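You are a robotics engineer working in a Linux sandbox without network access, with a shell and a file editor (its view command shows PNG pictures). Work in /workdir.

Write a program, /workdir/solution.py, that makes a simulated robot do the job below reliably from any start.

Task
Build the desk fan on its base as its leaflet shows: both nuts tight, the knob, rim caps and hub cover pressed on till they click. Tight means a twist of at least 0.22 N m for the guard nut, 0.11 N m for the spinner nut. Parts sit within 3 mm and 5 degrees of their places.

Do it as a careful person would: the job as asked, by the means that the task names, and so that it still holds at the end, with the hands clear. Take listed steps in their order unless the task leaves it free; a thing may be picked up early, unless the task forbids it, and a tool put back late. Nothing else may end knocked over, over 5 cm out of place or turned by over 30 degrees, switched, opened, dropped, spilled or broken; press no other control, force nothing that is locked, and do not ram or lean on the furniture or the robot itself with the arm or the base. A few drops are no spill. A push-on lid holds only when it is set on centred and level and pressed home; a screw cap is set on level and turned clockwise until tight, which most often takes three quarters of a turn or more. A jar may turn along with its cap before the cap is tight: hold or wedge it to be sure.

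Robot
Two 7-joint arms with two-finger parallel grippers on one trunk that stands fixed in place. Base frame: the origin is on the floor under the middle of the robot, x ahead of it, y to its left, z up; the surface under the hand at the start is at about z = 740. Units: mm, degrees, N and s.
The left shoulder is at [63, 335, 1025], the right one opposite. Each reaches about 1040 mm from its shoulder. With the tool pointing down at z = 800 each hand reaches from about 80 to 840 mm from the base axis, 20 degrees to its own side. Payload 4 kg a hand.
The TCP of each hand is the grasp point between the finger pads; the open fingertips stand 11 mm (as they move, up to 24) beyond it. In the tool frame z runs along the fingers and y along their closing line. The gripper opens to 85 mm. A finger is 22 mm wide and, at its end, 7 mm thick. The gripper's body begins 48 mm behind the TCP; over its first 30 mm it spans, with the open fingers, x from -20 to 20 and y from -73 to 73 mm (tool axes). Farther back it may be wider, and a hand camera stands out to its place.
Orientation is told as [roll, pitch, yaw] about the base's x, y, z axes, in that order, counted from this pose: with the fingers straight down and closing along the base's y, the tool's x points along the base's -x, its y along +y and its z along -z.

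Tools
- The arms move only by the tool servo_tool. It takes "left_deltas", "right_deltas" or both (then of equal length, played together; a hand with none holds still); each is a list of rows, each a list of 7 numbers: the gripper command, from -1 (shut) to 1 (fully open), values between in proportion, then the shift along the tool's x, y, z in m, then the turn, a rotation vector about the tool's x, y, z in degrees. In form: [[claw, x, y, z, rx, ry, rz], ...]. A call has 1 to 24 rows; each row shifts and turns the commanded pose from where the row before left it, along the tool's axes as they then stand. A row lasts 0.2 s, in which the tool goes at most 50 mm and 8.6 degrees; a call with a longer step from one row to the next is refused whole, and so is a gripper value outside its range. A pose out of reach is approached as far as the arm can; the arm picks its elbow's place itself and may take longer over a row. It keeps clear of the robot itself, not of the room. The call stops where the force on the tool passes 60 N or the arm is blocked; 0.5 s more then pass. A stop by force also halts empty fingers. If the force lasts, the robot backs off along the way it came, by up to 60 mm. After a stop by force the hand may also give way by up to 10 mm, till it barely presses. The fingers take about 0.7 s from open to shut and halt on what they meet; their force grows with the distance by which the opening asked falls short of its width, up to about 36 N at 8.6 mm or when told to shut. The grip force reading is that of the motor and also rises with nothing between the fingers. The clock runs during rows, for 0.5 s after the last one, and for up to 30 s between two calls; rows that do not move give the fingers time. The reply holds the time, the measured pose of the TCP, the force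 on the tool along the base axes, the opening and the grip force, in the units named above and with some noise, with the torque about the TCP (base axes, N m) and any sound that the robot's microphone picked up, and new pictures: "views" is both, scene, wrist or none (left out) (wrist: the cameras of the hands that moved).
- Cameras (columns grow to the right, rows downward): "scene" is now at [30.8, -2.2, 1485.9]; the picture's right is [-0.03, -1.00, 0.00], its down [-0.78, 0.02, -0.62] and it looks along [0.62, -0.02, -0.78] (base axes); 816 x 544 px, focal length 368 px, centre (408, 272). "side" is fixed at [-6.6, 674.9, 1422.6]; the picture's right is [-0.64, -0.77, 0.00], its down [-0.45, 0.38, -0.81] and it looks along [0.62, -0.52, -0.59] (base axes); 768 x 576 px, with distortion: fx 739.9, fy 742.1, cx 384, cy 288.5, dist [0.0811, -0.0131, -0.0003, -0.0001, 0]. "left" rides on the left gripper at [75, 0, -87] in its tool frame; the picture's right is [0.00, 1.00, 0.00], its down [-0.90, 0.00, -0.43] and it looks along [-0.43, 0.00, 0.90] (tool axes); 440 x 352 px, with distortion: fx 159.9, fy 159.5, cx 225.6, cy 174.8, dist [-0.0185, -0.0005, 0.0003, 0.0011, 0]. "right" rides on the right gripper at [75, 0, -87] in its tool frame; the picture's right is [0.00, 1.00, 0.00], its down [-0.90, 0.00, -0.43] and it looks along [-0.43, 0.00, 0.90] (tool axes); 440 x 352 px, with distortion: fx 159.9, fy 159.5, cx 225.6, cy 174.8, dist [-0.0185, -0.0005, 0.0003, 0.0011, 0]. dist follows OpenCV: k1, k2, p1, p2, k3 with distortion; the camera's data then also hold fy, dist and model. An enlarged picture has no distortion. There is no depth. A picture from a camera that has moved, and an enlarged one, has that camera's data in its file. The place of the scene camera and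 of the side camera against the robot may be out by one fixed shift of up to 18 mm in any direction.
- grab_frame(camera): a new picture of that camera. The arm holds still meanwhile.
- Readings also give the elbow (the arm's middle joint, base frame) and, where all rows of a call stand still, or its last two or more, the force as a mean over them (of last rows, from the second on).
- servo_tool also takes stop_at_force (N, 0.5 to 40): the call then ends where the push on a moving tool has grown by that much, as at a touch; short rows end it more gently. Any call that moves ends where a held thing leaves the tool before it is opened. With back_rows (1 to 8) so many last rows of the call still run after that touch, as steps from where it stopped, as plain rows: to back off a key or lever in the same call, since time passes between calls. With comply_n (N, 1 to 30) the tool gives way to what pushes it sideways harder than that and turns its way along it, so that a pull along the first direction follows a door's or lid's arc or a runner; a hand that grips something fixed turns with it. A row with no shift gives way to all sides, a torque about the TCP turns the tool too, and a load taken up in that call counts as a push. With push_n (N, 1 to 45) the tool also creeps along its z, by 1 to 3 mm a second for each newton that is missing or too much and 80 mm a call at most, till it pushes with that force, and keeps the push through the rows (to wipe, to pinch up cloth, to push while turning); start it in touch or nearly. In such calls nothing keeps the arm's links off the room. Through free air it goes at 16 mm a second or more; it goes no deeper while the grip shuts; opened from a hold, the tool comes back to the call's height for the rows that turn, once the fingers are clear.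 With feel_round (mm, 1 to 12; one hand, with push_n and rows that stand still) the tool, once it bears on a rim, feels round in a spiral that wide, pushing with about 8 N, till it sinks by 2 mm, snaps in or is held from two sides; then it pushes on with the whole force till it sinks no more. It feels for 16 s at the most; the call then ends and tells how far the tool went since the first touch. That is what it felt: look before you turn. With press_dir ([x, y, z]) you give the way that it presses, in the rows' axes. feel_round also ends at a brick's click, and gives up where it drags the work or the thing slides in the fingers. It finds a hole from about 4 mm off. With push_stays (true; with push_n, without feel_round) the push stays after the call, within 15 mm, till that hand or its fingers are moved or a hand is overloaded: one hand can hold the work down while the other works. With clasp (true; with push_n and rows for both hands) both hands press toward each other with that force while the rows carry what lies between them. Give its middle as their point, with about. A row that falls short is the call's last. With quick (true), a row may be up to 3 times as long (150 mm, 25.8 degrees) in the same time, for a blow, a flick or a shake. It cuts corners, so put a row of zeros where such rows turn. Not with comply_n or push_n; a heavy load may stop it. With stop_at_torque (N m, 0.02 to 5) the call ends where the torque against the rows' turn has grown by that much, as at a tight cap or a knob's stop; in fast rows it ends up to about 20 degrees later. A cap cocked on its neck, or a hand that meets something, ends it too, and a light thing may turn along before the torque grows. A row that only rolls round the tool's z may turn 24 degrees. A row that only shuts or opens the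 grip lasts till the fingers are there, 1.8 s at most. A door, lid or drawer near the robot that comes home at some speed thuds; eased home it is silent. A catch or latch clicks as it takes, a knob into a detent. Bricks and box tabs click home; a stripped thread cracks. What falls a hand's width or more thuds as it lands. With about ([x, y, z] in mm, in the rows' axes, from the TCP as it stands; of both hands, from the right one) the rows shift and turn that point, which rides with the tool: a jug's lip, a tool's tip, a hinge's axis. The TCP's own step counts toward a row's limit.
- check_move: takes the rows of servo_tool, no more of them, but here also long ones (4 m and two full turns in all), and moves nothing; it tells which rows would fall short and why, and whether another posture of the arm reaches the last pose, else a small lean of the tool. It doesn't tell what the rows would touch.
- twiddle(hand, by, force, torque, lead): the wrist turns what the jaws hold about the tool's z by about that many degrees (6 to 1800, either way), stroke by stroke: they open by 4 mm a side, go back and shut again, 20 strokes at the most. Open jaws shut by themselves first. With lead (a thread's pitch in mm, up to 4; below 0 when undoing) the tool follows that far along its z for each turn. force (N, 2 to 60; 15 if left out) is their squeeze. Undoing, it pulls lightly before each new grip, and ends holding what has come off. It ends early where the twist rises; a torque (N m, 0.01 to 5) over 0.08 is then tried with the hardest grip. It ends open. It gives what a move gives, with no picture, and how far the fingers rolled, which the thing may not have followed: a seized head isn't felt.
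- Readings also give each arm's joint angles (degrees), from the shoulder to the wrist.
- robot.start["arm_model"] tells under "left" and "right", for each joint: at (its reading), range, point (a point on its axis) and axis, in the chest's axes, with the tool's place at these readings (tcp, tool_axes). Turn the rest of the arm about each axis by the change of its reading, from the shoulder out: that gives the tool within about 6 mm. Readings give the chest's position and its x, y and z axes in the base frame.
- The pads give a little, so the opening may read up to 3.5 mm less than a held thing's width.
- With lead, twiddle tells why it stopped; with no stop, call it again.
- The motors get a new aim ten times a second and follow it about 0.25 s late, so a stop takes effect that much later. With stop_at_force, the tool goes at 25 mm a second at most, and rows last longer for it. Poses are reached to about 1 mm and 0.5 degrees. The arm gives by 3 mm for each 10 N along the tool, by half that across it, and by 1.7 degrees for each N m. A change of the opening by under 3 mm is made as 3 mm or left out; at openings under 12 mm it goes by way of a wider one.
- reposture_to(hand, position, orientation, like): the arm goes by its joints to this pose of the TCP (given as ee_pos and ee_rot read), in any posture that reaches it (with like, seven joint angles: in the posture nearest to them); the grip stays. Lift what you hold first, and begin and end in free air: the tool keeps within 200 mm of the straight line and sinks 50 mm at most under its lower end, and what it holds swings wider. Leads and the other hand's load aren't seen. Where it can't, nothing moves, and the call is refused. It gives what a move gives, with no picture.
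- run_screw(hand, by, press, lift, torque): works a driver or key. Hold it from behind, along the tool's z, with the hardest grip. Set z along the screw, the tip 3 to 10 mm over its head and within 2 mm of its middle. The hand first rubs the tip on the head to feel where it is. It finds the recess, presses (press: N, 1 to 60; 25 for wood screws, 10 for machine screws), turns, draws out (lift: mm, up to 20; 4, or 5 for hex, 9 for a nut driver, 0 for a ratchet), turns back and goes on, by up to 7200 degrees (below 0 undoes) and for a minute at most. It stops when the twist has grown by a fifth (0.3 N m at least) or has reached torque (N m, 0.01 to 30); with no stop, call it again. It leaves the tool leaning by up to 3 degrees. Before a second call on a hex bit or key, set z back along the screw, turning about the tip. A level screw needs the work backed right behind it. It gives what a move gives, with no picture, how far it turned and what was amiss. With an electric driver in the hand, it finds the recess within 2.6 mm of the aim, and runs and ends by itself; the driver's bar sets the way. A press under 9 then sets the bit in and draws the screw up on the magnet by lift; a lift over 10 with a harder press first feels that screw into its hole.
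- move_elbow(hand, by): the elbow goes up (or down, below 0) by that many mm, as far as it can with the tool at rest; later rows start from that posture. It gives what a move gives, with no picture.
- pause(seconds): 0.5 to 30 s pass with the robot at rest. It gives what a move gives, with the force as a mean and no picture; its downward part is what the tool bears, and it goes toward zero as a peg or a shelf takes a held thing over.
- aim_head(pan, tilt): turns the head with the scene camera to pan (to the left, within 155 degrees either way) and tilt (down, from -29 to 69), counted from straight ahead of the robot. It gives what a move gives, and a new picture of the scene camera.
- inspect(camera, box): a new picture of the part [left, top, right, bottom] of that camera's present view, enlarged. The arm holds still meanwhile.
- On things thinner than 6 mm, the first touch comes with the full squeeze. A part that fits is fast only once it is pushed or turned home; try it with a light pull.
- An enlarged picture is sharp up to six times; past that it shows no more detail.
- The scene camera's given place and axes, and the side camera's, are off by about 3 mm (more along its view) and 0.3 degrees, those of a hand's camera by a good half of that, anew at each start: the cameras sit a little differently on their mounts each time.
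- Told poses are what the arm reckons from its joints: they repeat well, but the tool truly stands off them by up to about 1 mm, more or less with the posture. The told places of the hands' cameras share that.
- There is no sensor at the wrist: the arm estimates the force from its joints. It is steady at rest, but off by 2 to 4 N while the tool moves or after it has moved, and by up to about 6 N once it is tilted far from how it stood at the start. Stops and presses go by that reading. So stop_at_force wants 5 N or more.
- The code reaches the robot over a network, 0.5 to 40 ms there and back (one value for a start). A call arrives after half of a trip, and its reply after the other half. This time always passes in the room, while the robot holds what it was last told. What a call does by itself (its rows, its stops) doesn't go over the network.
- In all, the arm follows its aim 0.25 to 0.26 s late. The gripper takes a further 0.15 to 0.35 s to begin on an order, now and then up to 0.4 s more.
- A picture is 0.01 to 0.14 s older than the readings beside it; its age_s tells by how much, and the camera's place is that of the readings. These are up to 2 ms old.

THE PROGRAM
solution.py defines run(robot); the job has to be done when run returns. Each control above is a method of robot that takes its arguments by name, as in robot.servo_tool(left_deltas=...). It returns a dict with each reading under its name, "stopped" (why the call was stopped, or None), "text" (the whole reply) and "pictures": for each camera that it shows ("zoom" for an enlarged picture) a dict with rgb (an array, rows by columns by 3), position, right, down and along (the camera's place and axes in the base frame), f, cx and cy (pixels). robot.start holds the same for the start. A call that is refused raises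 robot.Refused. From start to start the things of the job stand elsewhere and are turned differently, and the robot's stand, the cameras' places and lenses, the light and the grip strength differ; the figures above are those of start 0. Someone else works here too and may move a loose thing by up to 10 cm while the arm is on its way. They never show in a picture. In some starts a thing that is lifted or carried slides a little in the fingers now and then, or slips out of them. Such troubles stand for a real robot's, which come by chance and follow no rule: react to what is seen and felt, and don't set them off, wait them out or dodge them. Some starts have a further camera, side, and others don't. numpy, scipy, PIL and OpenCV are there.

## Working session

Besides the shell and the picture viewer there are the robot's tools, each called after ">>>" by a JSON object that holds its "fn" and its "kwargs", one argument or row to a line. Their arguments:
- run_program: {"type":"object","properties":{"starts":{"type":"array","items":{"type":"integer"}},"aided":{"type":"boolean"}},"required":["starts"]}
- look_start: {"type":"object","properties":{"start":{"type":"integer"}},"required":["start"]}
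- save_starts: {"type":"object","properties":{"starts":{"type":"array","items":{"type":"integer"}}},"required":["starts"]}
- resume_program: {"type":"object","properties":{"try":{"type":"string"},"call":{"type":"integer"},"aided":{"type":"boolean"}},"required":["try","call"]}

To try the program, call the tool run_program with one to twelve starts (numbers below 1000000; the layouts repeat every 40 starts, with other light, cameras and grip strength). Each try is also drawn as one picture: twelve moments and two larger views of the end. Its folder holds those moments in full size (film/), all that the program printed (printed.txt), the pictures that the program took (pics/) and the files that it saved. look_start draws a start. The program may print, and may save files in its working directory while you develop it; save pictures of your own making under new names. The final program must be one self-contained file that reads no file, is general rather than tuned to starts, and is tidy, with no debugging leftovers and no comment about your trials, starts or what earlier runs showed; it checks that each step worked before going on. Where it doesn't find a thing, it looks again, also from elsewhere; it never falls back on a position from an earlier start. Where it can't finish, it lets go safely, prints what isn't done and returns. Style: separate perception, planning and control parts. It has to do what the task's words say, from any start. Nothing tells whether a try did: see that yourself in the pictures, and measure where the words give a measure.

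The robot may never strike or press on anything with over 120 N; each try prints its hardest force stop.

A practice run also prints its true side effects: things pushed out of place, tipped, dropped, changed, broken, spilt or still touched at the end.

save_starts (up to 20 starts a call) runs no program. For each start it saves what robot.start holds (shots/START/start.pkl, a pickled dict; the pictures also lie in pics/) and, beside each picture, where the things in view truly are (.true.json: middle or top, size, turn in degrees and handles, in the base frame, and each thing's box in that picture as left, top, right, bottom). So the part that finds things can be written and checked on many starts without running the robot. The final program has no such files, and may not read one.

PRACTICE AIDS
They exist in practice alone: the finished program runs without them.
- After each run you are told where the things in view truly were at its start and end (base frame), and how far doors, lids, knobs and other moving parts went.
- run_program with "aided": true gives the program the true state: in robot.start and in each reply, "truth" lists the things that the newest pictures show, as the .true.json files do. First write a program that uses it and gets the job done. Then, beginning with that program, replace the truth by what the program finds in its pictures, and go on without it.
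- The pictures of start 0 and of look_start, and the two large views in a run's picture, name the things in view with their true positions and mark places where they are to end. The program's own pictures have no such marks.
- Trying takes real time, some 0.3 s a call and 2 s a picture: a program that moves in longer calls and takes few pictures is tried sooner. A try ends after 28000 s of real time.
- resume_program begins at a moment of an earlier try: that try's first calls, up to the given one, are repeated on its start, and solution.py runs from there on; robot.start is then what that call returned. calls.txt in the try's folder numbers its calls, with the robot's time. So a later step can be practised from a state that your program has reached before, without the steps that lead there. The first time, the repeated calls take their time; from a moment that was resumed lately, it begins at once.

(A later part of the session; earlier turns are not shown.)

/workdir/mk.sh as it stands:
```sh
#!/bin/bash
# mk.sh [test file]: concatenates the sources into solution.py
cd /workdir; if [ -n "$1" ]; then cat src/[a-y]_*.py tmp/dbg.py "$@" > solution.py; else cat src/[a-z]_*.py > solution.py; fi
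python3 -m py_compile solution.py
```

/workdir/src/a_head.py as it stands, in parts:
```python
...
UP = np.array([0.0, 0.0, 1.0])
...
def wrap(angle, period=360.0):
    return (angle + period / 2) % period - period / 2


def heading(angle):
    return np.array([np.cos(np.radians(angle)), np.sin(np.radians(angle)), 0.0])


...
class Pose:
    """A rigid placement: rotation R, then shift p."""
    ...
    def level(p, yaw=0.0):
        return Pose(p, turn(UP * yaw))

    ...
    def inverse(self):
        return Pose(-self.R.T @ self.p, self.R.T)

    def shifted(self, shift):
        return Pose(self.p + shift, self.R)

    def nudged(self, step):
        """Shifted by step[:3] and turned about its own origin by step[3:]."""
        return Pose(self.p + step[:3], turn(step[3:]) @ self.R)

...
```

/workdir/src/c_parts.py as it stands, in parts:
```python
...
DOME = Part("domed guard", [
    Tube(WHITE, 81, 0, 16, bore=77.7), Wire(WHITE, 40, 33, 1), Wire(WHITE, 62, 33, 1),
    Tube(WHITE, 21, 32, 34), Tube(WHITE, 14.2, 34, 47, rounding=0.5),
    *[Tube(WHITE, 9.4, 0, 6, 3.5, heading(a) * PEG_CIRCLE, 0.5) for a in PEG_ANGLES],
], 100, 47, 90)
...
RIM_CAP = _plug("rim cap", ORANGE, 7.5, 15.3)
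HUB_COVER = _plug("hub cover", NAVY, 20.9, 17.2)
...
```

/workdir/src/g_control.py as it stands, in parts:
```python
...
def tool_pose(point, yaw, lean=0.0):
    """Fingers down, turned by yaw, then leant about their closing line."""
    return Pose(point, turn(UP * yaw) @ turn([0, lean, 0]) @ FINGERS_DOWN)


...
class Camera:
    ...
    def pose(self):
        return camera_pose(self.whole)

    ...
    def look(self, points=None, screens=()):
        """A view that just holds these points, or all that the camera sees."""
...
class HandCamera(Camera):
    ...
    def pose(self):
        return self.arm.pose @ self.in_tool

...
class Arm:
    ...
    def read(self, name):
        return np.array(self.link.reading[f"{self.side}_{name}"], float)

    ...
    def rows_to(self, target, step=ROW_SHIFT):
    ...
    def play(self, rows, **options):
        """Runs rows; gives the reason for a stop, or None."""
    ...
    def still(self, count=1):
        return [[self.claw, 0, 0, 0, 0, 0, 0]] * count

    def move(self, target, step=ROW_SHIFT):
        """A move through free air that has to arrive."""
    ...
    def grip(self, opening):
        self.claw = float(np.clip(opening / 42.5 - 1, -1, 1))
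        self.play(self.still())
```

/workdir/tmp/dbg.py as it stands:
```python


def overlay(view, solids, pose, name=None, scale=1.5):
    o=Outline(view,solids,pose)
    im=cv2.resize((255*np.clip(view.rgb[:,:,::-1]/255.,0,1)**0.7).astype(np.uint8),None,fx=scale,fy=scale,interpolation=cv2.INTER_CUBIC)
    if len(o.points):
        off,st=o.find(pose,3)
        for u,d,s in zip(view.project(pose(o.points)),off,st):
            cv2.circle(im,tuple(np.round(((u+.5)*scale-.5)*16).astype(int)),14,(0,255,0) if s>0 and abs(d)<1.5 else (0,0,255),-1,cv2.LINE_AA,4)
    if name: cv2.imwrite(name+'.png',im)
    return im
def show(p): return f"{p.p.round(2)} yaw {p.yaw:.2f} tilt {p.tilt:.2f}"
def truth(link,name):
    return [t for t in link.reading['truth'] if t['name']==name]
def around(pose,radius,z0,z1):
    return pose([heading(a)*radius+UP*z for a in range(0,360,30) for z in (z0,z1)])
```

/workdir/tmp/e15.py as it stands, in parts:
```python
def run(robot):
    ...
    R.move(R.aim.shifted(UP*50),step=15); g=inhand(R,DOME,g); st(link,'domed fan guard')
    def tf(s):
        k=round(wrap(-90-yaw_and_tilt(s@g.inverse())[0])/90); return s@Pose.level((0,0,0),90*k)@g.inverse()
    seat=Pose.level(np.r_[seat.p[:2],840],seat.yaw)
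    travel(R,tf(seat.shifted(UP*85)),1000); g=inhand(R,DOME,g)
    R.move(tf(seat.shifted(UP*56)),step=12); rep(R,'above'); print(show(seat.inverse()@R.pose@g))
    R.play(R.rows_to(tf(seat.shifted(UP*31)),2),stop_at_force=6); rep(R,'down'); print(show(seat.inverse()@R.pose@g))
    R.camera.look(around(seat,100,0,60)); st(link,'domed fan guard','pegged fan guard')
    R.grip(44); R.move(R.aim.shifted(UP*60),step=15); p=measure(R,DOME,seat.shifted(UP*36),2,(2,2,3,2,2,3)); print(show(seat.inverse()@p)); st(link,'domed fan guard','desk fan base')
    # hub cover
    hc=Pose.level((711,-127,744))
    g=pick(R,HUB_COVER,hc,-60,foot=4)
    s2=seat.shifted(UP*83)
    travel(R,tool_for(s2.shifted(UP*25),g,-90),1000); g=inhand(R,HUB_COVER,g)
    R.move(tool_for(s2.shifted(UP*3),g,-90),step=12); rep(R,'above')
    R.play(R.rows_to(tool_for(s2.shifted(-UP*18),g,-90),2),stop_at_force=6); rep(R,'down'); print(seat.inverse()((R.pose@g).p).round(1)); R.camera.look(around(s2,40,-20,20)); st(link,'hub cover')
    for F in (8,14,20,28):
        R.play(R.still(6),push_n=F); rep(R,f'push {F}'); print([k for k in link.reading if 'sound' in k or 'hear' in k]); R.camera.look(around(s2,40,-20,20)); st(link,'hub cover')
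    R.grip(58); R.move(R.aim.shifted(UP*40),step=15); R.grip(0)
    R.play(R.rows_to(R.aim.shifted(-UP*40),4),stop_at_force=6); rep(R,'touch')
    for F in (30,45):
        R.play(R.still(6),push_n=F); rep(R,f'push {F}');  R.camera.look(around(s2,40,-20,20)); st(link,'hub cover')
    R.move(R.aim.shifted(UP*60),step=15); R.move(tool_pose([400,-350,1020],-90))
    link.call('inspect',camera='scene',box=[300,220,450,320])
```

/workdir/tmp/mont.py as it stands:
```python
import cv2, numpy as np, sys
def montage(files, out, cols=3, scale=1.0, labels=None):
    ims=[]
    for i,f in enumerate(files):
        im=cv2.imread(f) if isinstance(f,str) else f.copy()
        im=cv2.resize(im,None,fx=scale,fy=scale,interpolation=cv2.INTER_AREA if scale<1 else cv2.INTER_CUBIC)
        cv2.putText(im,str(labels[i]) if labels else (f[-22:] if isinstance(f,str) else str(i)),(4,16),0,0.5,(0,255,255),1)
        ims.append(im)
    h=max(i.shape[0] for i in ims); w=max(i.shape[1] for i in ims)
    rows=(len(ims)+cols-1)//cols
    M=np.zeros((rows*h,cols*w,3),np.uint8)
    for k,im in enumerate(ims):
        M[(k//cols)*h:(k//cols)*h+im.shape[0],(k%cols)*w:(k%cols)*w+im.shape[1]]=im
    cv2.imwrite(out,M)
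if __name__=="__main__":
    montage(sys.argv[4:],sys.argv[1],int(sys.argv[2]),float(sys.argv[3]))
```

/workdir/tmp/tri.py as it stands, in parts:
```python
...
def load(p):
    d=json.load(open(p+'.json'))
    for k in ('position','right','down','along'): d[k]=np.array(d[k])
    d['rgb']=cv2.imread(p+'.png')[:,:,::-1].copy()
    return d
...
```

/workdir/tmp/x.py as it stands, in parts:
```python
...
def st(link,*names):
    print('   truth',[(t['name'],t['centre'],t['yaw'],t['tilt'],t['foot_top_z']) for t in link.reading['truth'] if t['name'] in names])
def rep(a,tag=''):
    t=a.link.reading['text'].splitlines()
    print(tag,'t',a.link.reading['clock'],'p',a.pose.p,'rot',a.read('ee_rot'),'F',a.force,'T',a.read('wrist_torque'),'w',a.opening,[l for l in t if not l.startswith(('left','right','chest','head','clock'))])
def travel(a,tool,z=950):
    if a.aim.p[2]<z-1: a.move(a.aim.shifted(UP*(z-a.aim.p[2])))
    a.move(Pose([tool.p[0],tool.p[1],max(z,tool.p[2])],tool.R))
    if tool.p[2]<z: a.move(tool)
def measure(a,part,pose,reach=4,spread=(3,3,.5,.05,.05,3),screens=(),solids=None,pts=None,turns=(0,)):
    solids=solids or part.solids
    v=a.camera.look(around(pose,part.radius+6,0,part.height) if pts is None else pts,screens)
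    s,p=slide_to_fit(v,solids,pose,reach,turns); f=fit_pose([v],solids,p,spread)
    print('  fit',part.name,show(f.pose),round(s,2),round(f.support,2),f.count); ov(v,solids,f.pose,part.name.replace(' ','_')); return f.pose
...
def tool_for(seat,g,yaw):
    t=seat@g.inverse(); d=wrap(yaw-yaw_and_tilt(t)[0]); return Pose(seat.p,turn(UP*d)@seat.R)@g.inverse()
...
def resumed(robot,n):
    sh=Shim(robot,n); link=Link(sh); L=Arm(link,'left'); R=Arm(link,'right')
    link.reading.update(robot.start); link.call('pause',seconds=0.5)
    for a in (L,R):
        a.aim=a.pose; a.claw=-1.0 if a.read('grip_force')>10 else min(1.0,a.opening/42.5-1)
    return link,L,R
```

View /workdir/tmp/m.png

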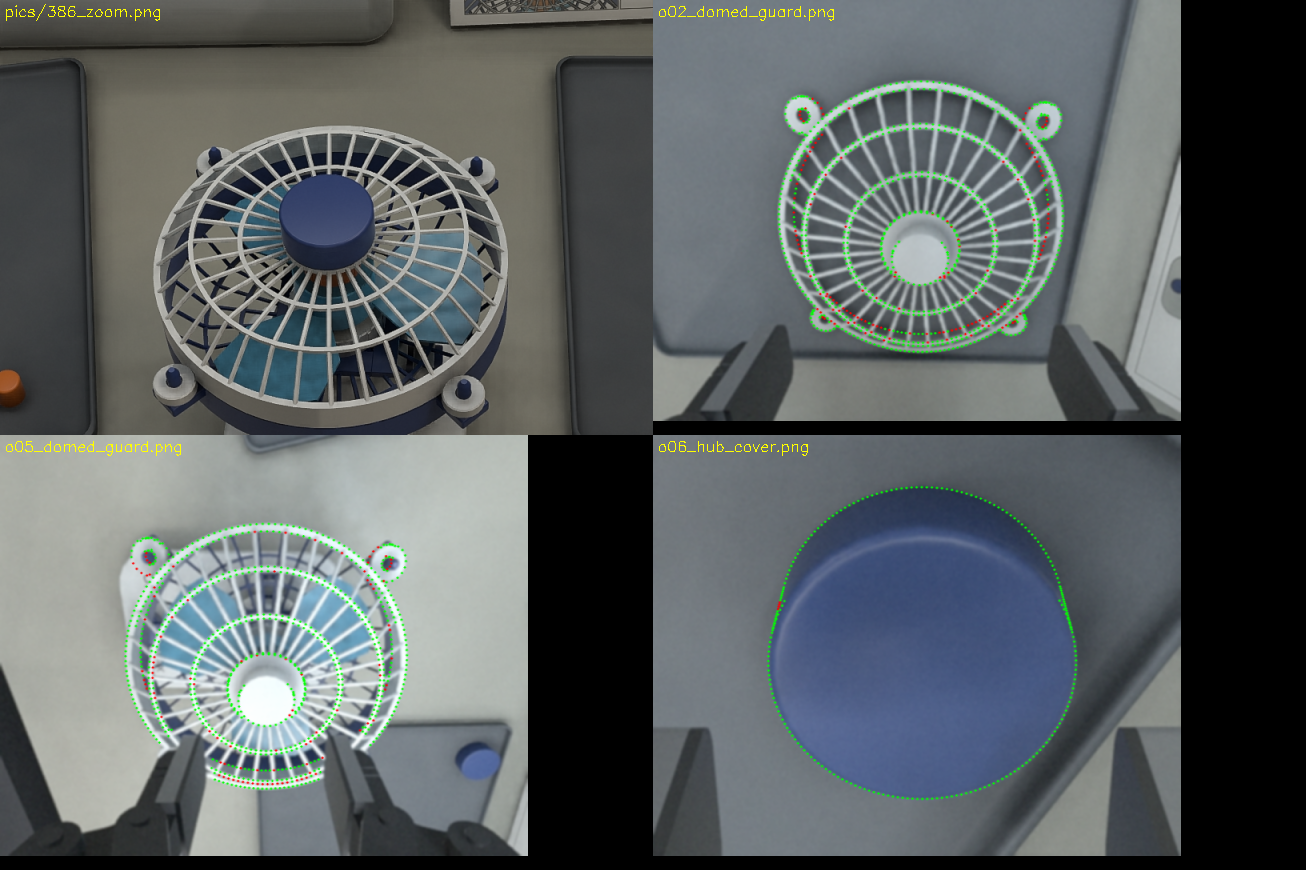

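```bash
cd /workdir && cat > tmp/e16.py <<'EOF'
def run(robot):
    link,L,R=resumed(robot,0)
    L.camera.mount=Pose().nudged(np.array([-0.64,-0.67,0.29,-0.04,-0.04,-0.01]))
    seat=Pose.level((479.3,41,876),-184)
    travel(L,tool_pose(seat.p+UP*110,90),1000)
    seat=measure(L,DOME,seat,2,(2,2,3,.3,.3,3),screens=[(HUB_COVER.solids,seat.shifted(UP*34))])
    for (x,y),ang in (((502,223),45),((495,273),135)):
        a=seat.yaw+ang
        peg=seat.p+heading(a)*90+UP*16
        yaw=(a+180+20)%360-20   # camera outward
        if yaw>270: yaw-=180
        out=1 if abs(wrap(yaw+180-a))<90 else -1
        cp=Pose.level((x,y,744))
        travel(L,tool_pose(cp.p+UP*65,90),960); cp=measure(L,RIM_CAP,cp)
        L.grip(30); t=tool_pose(cp.p+UP*(3+24.7),90)@Pose((4*out,0,0)); L.move(t,step=15); L.grip(0); rep(L,'gripped')
        g=L.pose.inverse()@Pose.level(np.r_[cp.p[:2],745.5]); L.move(L.aim.shifted(UP*50),step=15)
        def ih(g):
            p=measure(L,RIM_CAP,L.pose@g,2,(2,2,.7,.2,.2,2)); g=L.pose.inverse()@p; print(g.p); return g
        g=ih(g)
        s2=Pose.level(peg)
        travel(L,tool_for(s2.shifted(UP*22),g,yaw),980); g=ih(g)
        measure(L,DOME,seat,1,(1,1,.3,.05,.05,.3),screens=[(RIM_CAP.solids,L.pose@g)],pts=around(s2,25,-16,0))
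        L.move(tool_for(s2.shifted(UP*3),g,yaw),step=10); rep(L,'above')
        L.play(L.rows_to(tool_for(s2.shifted(-UP*13),g,yaw),2),stop_at_force=8); rep(L,'down'); print(s2.inverse()((L.pose@g).p).round(1)); L.camera.look(around(s2,30,-20,20)); st(link,'rim cap')
        for F in (8,14,20,28,40):
            L.play(L.still(4),push_n=F); rep(L,f'push {F}'); L.camera.look(around(s2,30,-20,20)); st(link,'rim cap')
            if 'heard' in link.reading['text']: break
        L.grip(27); L.move(L.aim.shifted(UP*50),step=15); L.camera.look(around(s2,30,-20,20)); st(link,'rim cap','desk fan base')
EOF
./mk.sh tmp/x.py tmp/e16.py
```

```text
(no output)
```

>>> {"fn": "resume_program", "kwargs": {
  "try": "017_start0",
  "call": 339,
  "aided": true
}}

```text
start 0: the program ran to its end; ended at 826 s after 67 calls; force stops 0; side effects: none; picture: runs/018_start0/film.png
truly, at the start (base frame, mm): desk fan base middle [599.0, 59.0, 818.0], turned -82.0 degrees; pegged fan guard middle [623.0, 307.0, 770.0], turned -82.0 degrees; fan propeller middle [545.0, -171.0, 757.0], turned -91.0 degrees; domed fan guard middle [640.0, -323.0, 767.0], turned -91.0 degrees; guard nut middle [657.0, 453.0, 750.0], turned -82.0 degrees; spinner nut middle [587.0, 443.0, 751.0], turned -82.0 degrees; rim cap middle [480.0, 371.0, 751.0], turned -82.0 degrees; rim cap middle [487.0, 322.0, 751.0], turned -82.0 degrees; rim cap middle [495.0, 273.0, 751.0], turned -82.0 degrees; rim cap middle [502.0, 223.0, 751.0], turned -82.0 degrees; hub cover middle [711.0, -127.0, 752.0], turned -105.0 degrees; fan speed knob middle [474.0, 429.0, 752.0], turned 113.0 degrees; fan nuts tray middle [587.0, 342.0, 745.0], turned -82.0 degrees; fan blade tray middle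 [599.0, -250.0, 745.0], turned -91.0 degrees; teal t-shirt middle [864.0, 193.0, 788.0], its own corners (two of the hem, then the upper outer ends) [[770.0, 184.0, 749.0], [874.0, 212.0, 746.0], [783.0, 64.0, 756.0], [795.0, 252.0, 745.0]], the middle of its top edge [974.0, 160.0, 749.0], 12% lying open; laundry tub middle [872.0, 170.0, 782.0], turned -90.0 degrees
truly, at the end (base frame, mm): desk fan base middle [447.0, 40.0, 818.0], turned -91.0 degrees; pegged fan guard middle [478.0, 39.0, 866.0], turned -92.0 degrees; fan propeller middle [478.0, 32.0, 874.0], turned -89.0 degrees; domed fan guard middle [478.0, 39.0, 899.0], turned -92.0 degrees; guard nut middle [478.0, 39.0, 851.0], turned -90.0 degrees; spinner nut middle [478.0, 39.0, 895.0], turned -81.0 degrees; rim cap middle [480.0, 371.0, 751.0], turned -82.0 degrees; rim cap middle [487.0, 322.0, 751.0], turned -82.0 degrees; rim cap middle [539.0, -27.0, 890.0], turned -34.0 degrees; rim cap middle [412.0, -22.0, 890.0], turned -124.0 degrees; hub cover middle [478.0, 39.0, 919.0], turned -133.0 degrees; fan speed knob middle [372.0, 42.0, 777.0], turned 72.0 degrees; fan blade tray middle [599.0, -250.0, 745.0], turned -91.0 degrees; desk fan leaflet middle [881.0, -224.0, 873.0], turned -88.0 degrees; stock card middle [90.0, -567.0, 851.0], turned -176.0 degrees; teal t-shirt middle [864.0, 193.0, 788.0], its own corners (two of the hem, then the upper outer ends) [[770.0, 184.0, 749.0], [874.0, 212.0, 746.0], [783.0, 64.0, 756.0], [795.0, 252.0, 745.0]], the middle of its top edge [974.0, 160.0, 749.0], 12% lying open
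 -0.8  8. ] T [0.22 0.28 0.14] w 14.9 []
[ 0.  -0.  -9.7]
   truth [('rim cap', [480.0, 371.0, 751.0], -82.0, 0, [744.0, 759.0]), ('rim cap', [487.0, 322.0, 751.0], -82.0, 0, [744.0, 759.0]), ('rim cap', [539.0, -27.0, 891.0], -40.0, 0, [883.0, 899.0]), ('rim cap', [412.0, -21.0, 890.0], -125.0, 0, [882.0, 897.0])]
push 8 t 815.8 p [541.9 -29.6 912.8] rot [  0.2   0.  131.5] F [-0.4 -0.8  7.7] T [0.21 0.27 0.15] w 14.9 []
   truth [('rim cap', [480.0, 371.0, 751.0], -82.0, 0, [744.0, 759.0]), ('rim cap', [487.0, 322.0, 751.0], -82.0, 0, [744.0, 759.0]), ('rim cap', [539.0, -27.0, 891.0], -40.0, 0, [883.0, 899.0]), ('rim cap', [412.0, -21.0, 890.0], -125.0, 0, [882.0, 897.0])]
push 14 t 817.2 p [541.8 -29.6 912.7] rot [  0.1   0.1 131.5] F [-1.2  0.4 13.7] T [0.25 0.31 0.15] w 14.9 []
   truth [('rim cap', [480.0, 371.0, 751.0], -82.0, 0, [744.0, 759.0]), ('rim cap', [487.0, 322.0, 751.0], -82.0, 0, [744.0, 759.0]), ('rim cap', [539.0, -27.0, 891.0], -40.0, 0, [883.0, 898.0]), ('rim cap', [412.0, -21.0, 890.0], -125.0, 0, [882.0, 897.0])]
push 20 t 818.5 p [541.8 -29.7 912.6] rot [  0.1   0.3 131.5] F [-1.2 -0.1 19. ] T [0.3  0.35 0.14] w 14.9 []
   truth [('rim cap', [480.0, 371.0, 751.0], -82.0, 0, [744.0, 759.0]), ('rim cap', [487.0, 322.0, 751.0], -82.0, 0, [744.0, 759.0]), ('rim cap', [539.0, -27.0, 891.0], -40.0, 0, [883.0, 898.0]), ('rim cap', [412.0, -21.0, 890.0], -125.0, 0, [882.0, 897.0])]
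push 28 t 819.9 p [542.3 -31.1 912.1] rot [  0.1   0.6 131.4] F [-0.9  0.  26.7] T [0.11 0.64 0.1 ] w 14.9 []
   truth [('rim cap', [480.0, 371.0, 751.0], -82.0, 0, [744.0, 759.0]), ('rim cap', [487.0, 322.0, 751.0], -82.0, 0, [744.0, 759.0]), ('rim cap', [540.0, -29.0, 890.0], -40.0, 1, [883.0, 898.0]), ('rim cap', [412.0, -23.0, 890.0], -125.0, 1, [883.0, 898.0])]
push 40 t 821.3 p [543.9 -33.2 905.9] rot [ -0.1   1.1 131.5] F [ 0.4 -0.5 35.8] T [0.21 0.57 0.2 ] w 14.9 ['heard: snap']
   truth [('rim cap', [480.0, 371.0, 751.0], -82.0, 0, [744.0, 759.0]), ('rim cap', [487.0, 322.0, 751.0], -82.0, 0, [744.0, 759.0]), ('rim cap', [541.0, -31.0, 889.0], -34.0, 1, [881.0, 897.0]), ('rim cap', [414.0, -26.0, 891.0], -125.0, 2, [883.0, 899.0])]
   truth [('desk fan base', [447.0, 40.0, 818.0], -91.0, 0, [740.0, 897.0]), ('rim cap', [480.0, 371.0, 751.0], -82.0, 0, [744.0, 759.0]), ('rim cap', [487.0, 322.0, 751.0], -82.0, 0, [744.0, 759.0]), ('rim cap', [539.0, -27.0, 890.0], -34.0, 0, [882.0, 897.0]), ('rim cap', [412.0, -22.0, 890.0], -124.0, 0, [882.0, 897.0])]
```

```bash
cd /workdir; cut -c1-260 runs/018_start0/printed.txt; cd runs/018_start0; python3 ../../tmp/mont.py ../../tmp/m.png 3 0.7 o0[2-9]*.png
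```

```text
  fit domed guard [480.02  40.92 877.94] yaw 176.39 tilt 0.05 0.51 0.84 732
  fit rim cap [502.46 223.33 744.33] yaw 0.01 tilt 0.01 1.0 1.0 114
gripped t 771.0 p [502.2 218.5 772.4] rot [-0.1  0.1 89.9] F [ 1.5 -0.1  0.9] T [0.07 0.41 0.04] w 14.9 []
  fit rim cap [502.56 223.48 794.48] yaw -0.29 tilt 0.04 0.65 0.76 51
[-4.52570746 -0.10761111 26.81353606]
  fit rim cap [411.59 -18.54 915.19] yaw -48.38 tilt 0.11 0.86 1.0 50
[-4.38510033  0.03460571 27.79341696]
  fit domed guard [478.62  40.67 878.13] yaw 176.40 tilt 0.05 0.62 0.87 97
above t 778.5 p [408.6 -21.9 924.9] rot [ 0.   0.2 41.4] F [ 1.2 -1.6  1.3] T [0.34 0.28 0.18] w 14.9 []
down t 780.8 p [408.1 -21.6 911.4] rot [ 0.   0.2 41.4] F [-2.2  2.1  6.3] T [0.08 0.16 0.19] w 14.9 []
[ -1.2  -0.2 -10.4]
   truth [('rim cap', [480.0, 371.0, 751.0], -82.0, 0, [744.0, 759.0]), ('rim cap', [487.0, 322.0, 751.0], -82.0, 0, [744.0, 759.0]), ('rim cap', [495.0, 273.0, 751.0], -82.0, 0, [744.0, 759.0]), ('rim cap', [412.0, -19.0, 891.0], -130.0, 0, [883.0, 899.0])]
push 8 t 782.2 p [408.1 -21.7 911.4] rot [ 0.   0.1 41.4] F [-2.4  2.4  7.3] T [0.09 0.15 0.19] w 14.9 []
   truth [('rim cap', [480.0, 371.0, 751.0], -82.0, 0, [744.0, 759.0]), ('rim cap', [487.0, 322.0, 751.0], -82.0, 0, [744.0, 759.0]), ('rim cap', [495.0, 273.0, 751.0], -82.0, 0, [744.0, 759.0]), ('rim cap', [412.0, -19.0, 891.0], -130.0, 0, [883.0, 899.0])]
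push 14 t 783.6 p [408.1 -22.7 911.3] rot [-0.1  0.  41.4] F [-2.7  3.2 14.3] T [0.17 0.23 0.08] w 14.9 []
   truth [('rim cap', [480.0, 371.0, 751.0], -82.0, 0, [744.0, 759.0]), ('rim cap', [487.0, 322.0, 751.0], -82.0, 0, [744.0, 759.0]), ('rim cap', [495.0, 273.0, 751.0], -82.0, 0, [744.0, 759.0]), ('rim cap', [411.0, -20.0, 891.0], -130.0, 0, [883.0, 898.0])]
push 20 t 785.0 p [408.  -23.  911.2] rot [-0.3  0.  41.4] F [-3.   3.  19.2] T [0.14 0.25 0.06] w 14.9 []
   truth [('rim cap', [480.0, 371.0, 751.0], -82.0, 0, [744.0, 759.0]), ('rim cap', [487.0, 322.0, 751.0], -82.0, 0, [744.0, 759.0]), ('rim cap', [495.0, 273.0, 751.0], -82.0, 0, [744.0, 759.0]), ('rim cap', [411.0, -20.0, 891.0], -130.0, 0, [883.0, 898.0])]
push 28 t 786.3 p [407.7 -24.8 909.6] rot [-0.5  0.  41.3] F [-2.5  2.  27.7] T [0.18 0.42 0.03] w 14.9 ['heard: snap']
   truth [('rim cap', [480.0, 371.0, 751.0], -82.0, 0, [744.0, 759.0]), ('rim cap', [487.0, 322.0, 751.0], -82.0, 0, [744.0, 759.0]), ('rim cap', [495.0, 273.0, 751.0], -82.0, 0, [744.0, 759.0]), ('rim cap', [411.0, -22.0, 889.0], -129.0, 1, [882.0, 897.0])]
push 40 t 787.7 p [407.9 -26.  905.7] rot [-0.6 -0.1 41.3] F [-2.9  1.4 38.9] T [0.15 0.4  0.1 ] w 14.9 []
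   truth [('rim cap', [480.0, 371.0, 751.0], -82.0, 0, [744.0, 759.0]), ('rim cap', [487.0, 322.0, 751.0], -82.0, 0, [744.0, 759.0]), ('rim cap', [495.0, 273.0, 751.0], -82.0, 0, [744.0, 759.0]), ('rim cap', [411.0, -23.0, 889.0], -125.0, 1, [882.0, 897.0])]
   truth [('desk fan base', [447.0, 41.0, 818.0], -92.0, 0, [740.0, 897.0]), ('rim cap', [480.0, 371.0, 751.0], -82.0, 0, [744.0, 759.0]), ('rim cap', [487.0, 322.0, 751.0], -82.0, 0, [744.0, 759.0]), ('rim cap', [495.0, 273.0, 751.0], -82.0, 0, [744.0, 759.0]
  fit rim cap [495.08 272.73 744.4 ] yaw 0.00 tilt 0.01 1.0 0.97 112
gripped t 801.4 p [495.  269.1 772.9] rot [ 0.  -0.3 90. ] F [1.  1.  1.9] T [-0.12  0.24  0.07] w 14.9 []
  fit rim cap [495.03 272.78 794.5 ] yaw -0.18 tilt 0.05 0.63 0.74 50
[-3.1337298  -0.23806023 28.11572551]
  fit rim cap [538.13 -26.81 915.  ] yaw 40.89 tilt 0.25 0.91 1.0 50
[-3.68751621 -0.2259861  28.52677533]
  fit domed guard [479.54  39.79 878.44] yaw 177.46 tilt 0.03 0.66 0.9 115
above t 812.3 p [542.3 -29.  925.5] rot [  0.2   0.  131.4] F [ 0.7 -1.3  0.8] T [0.21 0.26 0.03] w 14.9 []
down t 814.4 p [541.9 -29.5 912.8] rot [  0.2   0.  131.5] F [-0.3 -0.8  8. ] T [0.22 0.28 0.14] w 14.9 []
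[ 0.  -0.  -9.7]
   truth [('rim cap', [480.0, 371.0, 751.0], -82.0, 0, [744.0, 759.0]), ('rim cap', [487.0, 322.0, 751.0], -82.0, 0, [744.0, 759.0]), ('rim cap', [539.0, -27.0, 891.0], -40.0, 0, [883.0, 899.0]), ('rim cap', [412.0, -21.0, 890.0], -125.0, 0, [882.0, 897.0])]
push 8 t 815.8 p [541.9 -29.6 912.8] rot [  0.2   0.  131.5] F [-0.4 -0.8  7.7] T [0.21 0.27 0.15] w 14.9 []
   truth [('rim cap', [480.0, 371.0, 751.0], -82.0, 0, [744.0, 759.0]), ('rim cap', [487.0, 322.0, 751.0], -82.0, 0, [744.0, 759.0]), ('rim cap', [539.0, -27.0, 891.0], -40.0, 0, [883.0, 899.0]), ('rim cap', [412.0, -21.0, 890.0], -125.0, 0, [882.0, 897.0])]
push 14 t 817.2 p [541.8 -29.6 912.7] rot [  0.1   0.1 131.5] F [-1.2  0.4 13.7] T [0.25 0.31 0.15] w 14.9 []
   truth [('rim cap', [480.0, 371.0, 751.0], -82.0, 0, [744.0, 759.0]), ('rim cap', [487.0, 322.0, 751.0], -82.0, 0, [744.0, 759.0]), ('rim cap', [539.0, -27.0, 891.0], -40.0, 0, [883.0, 898.0]), ('rim cap', [412.0, -21.0, 890.0], -125.0, 0, [882.0, 897.0])]
push 20 t 818.5 p [541.8 -29.7 912.6] rot [  0.1   0.3 131.5] F [-1.2 -0.1 19. ] T [0.3  0.35 0.14] w 14.9 []
   truth [('rim cap', [480.0, 371.0, 751.0], -82.0, 0, [744.0, 759.0]), ('rim cap', [487.0, 322.0, 751.0], -82.0, 0, [744.0, 759.0]), ('rim cap', [539.0, -27.0, 891.0], -40.0, 0, [883.0, 898.0]), ('rim cap', [412.0, -21.0, 890.0], -125.0, 0, [882.0, 897.0])]
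push 28 t 819.9 p [542.3 -31.1 912.1] rot [  0.1   0.6 131.4] F [-0.9  0.  26.7] T [0.11 0.64 0.1 ] w 14.9 []
   truth [('rim cap', [480.0, 371.0, 751.0], -82.0, 0, [744.0, 759.0]), ('rim cap', [487.0, 322.0, 751.0], -82.0, 0, [744.0, 759.0]), ('rim cap', [540.0, -29.0, 890.0], -40.0, 1, [883.0, 898.0]), ('rim cap', [412.0, -23.0, 890.0], -125.0, 1, [883.0, 898.0])]
push 40 t 821.3 p [543.9 -33.2 905.9] rot [ -0.1   1.1 131.5] F [ 0.4 -0.5 35.8] T [0.21 0.57 0.2 ] w 14.9 ['heard: snap']
   truth [('rim cap', [480.0, 371.0, 751.0], -82.0, 0, [744.0, 759.0]), ('rim cap', [487.0, 322.0, 751.0], -82.0, 0, [744.0, 759.0]), ('rim cap', [541.0, -31.0, 889.0], -34.0, 1, [881.0, 897.0]), ('rim cap', [414.0, -26.0, 891.0], -125.0, 2, [883.0, 899.0])]
   truth [('desk fan base', [447.0, 40.0, 818.0], -91.0, 0, [740.0, 897.0]), ('rim cap', [480.0, 371.0, 751.0], -82.0, 0, [744.0, 759.0]), ('rim cap', [487.0, 322.0, 751.0], -82.0, 0, [744.0, 759.0]), ('rim cap', [539.0, -27.0, 890.0], -34.0, 0, [882.0, 897.0]
```

View /workdir/tmp/m.png

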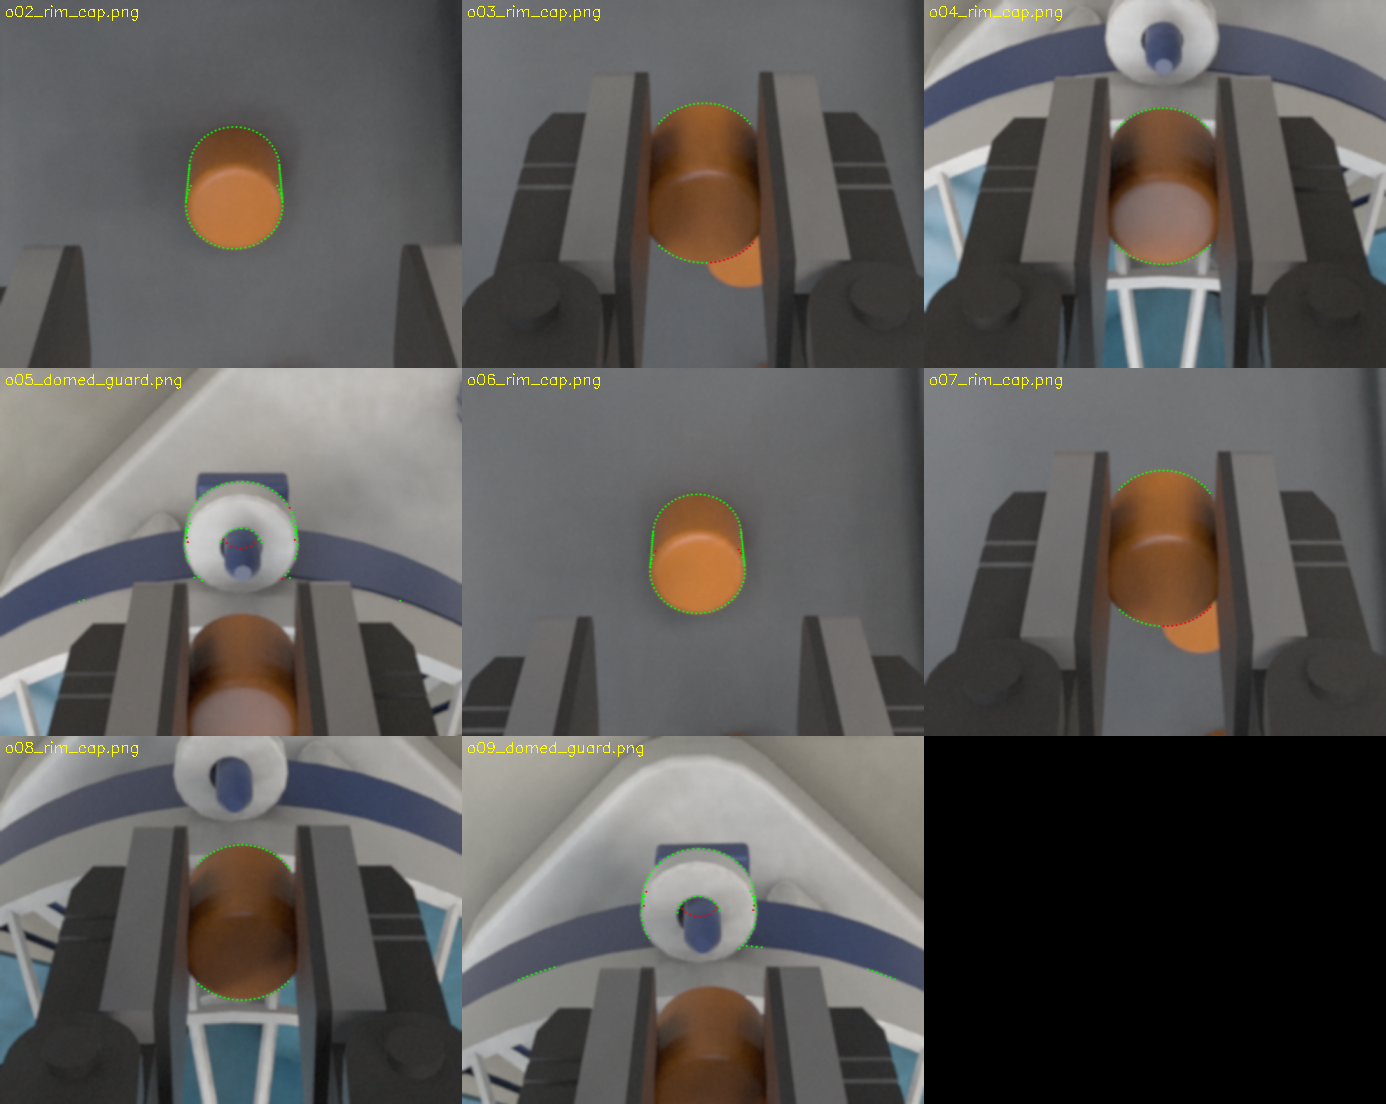

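```bash
cd /workdir
python3 - <<'EOF'
import json,glob,numpy as np,cv2
print(open('shots/0/pics/000_scene.true.json').read()[:900] if glob.glob('shots/0/pics/000_scene.true.json') else glob.glob('shots/0/*/*'))
EOF
```

```text
{"time_s": 0.0, "things": [{"name": "desk fan base", "centre": [599.0, 59.0, 818.0], "size": [124.0, 194.0, 157.0], "yaw": -82.0, "tilt": 0, "foot_top_z": [740.0, 897.0], "box": [347, 224, 403, 311]}, {"name": "pegged fan guard", "centre": [623.0, 307.0, 770.0], "size": [162.0, 162.0, 52.0], "yaw": -82.0, "tilt": 0, "foot_top_z": [744.0, 796.0], "box": [239, 236, 308, 293]}, {"name": "fan propeller", "centre": [545.0, -171.0, 757.0], "size": [125.0, 133.0, 26.0], "yaw": -91.0, "tilt": 0, "foot_top_z": [744.0, 770.0], "box": [442, 270, 495, 314]}, {"name": "domed fan guard", "centre": [640.0, -323.0, 767.0], "size": [162.0, 162.0, 47.0], "yaw": -91.0, "tilt": 0, "foot_top_z": [744.0, 791.0], "box": [490, 235, 557, 287]}, {"name": "guard nut", "centre": [657.0, 453.0, 750.0], "size": [46.0, 46.0, 13.0], "yaw": -82.0, "tilt": 0, "foot_top_z": [744.0, 757.0], "box": [211, 252, 232, 268]}, {"
```

```bash
cd /workdir && cat > tmp/lay.py <<'EOF'
import json,glob,numpy as np,cv2
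def things(n):
    out={}
    for f in sorted(glob.glob(f'/workdir/shots/{n}/pics/*.true.json')):
        for t in json.load(open(f))['things']:
            out[(t['name'],tuple(t.get('centre',t.get('top',[0]))))]=t
    return list(out.values())
if __name__=="__main__":
    ims=[]
    S=0.27
    for n in range(40):
        im=np.full((230,330,3),255,np.uint8)
        P=lambda x,y:(int(165-y*S),int(225-(x-200)*S))
        for t in things(n):
            if 'centre' not in t: continue
            c=t['centre']; s=t['size']; a=np.radians(t.get('yaw',0))
            ex=np.array([np.cos(a),np.sin(a)]); ey=np.array([-ex[1],ex[0]])
            nm=t['name']
            col=(0,0,255) if 'base' in nm else (90,90,90) if 'tray' in nm else (200,80,0) if any(k in nm for k in('guard','nut','cap','knob','cover','prop')) else (0,160,0)
            if col==(200,80,0): cv2.circle(im,P(*c[:2]),max(2,int(max(s[:2])/2*S)),col,1)
            else: cv2.polylines(im,[np.array([P(*(np.array(c[:2])+i*ex*s[0]/2+j*ey*s[1]/2)) for i,j in((1,1),(1,-1),(-1,-1),(-1,1))])],True,col,1)
            if 'base' in nm:
                sh=np.array(c[:2])+31*ey; cv2.circle(im,P(*sh),3,col,-1)
        cv2.circle(im,P(63,335),int(590*S),(0,200,200),1); cv2.circle(im,P(63,-335),int(680*S),(200,0,200),1)
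        cv2.putText(im,str(n),(3,14),0,.5,(0,0,0),1); im[:,-1]=0; im[-1]=0
        ims.append(im)
    cv2.imwrite('/workdir/tmp/m.png',np.vstack([np.hstack(ims[i:i+5]) for i in range(0,40,5)]))
EOF
python3 tmp/lay.py
```

```text
Traceback (most recent call last):
  File "/workdir/tmp/lay.py", line 16, in <module>
    c=t['centre']; s=t['size']; a=np.radians(t.get('yaw',0))
                     ~^^^^^^^^
KeyError: 'size'
```

View /workdir/tmp/m.png

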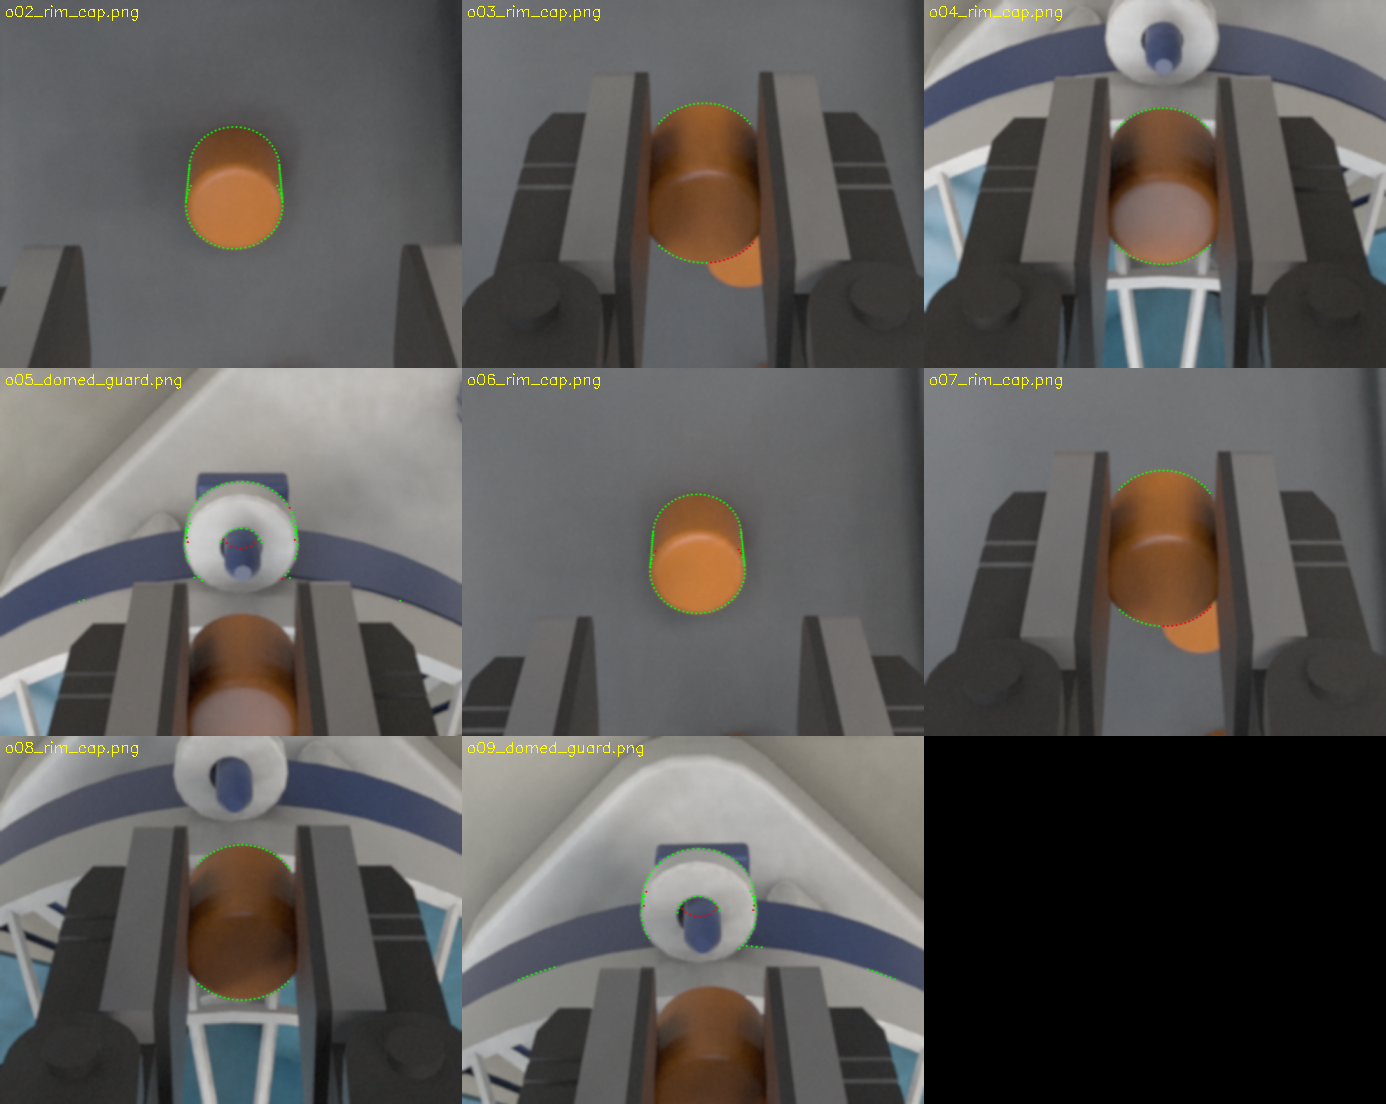

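```bash
cd /workdir && sed -i "s/if 'centre' not in t: continue/if 'centre' not in t or 'size' not in t: continue/" tmp/lay.py && python3 tmp/lay.py
```

```text
(no output)
```

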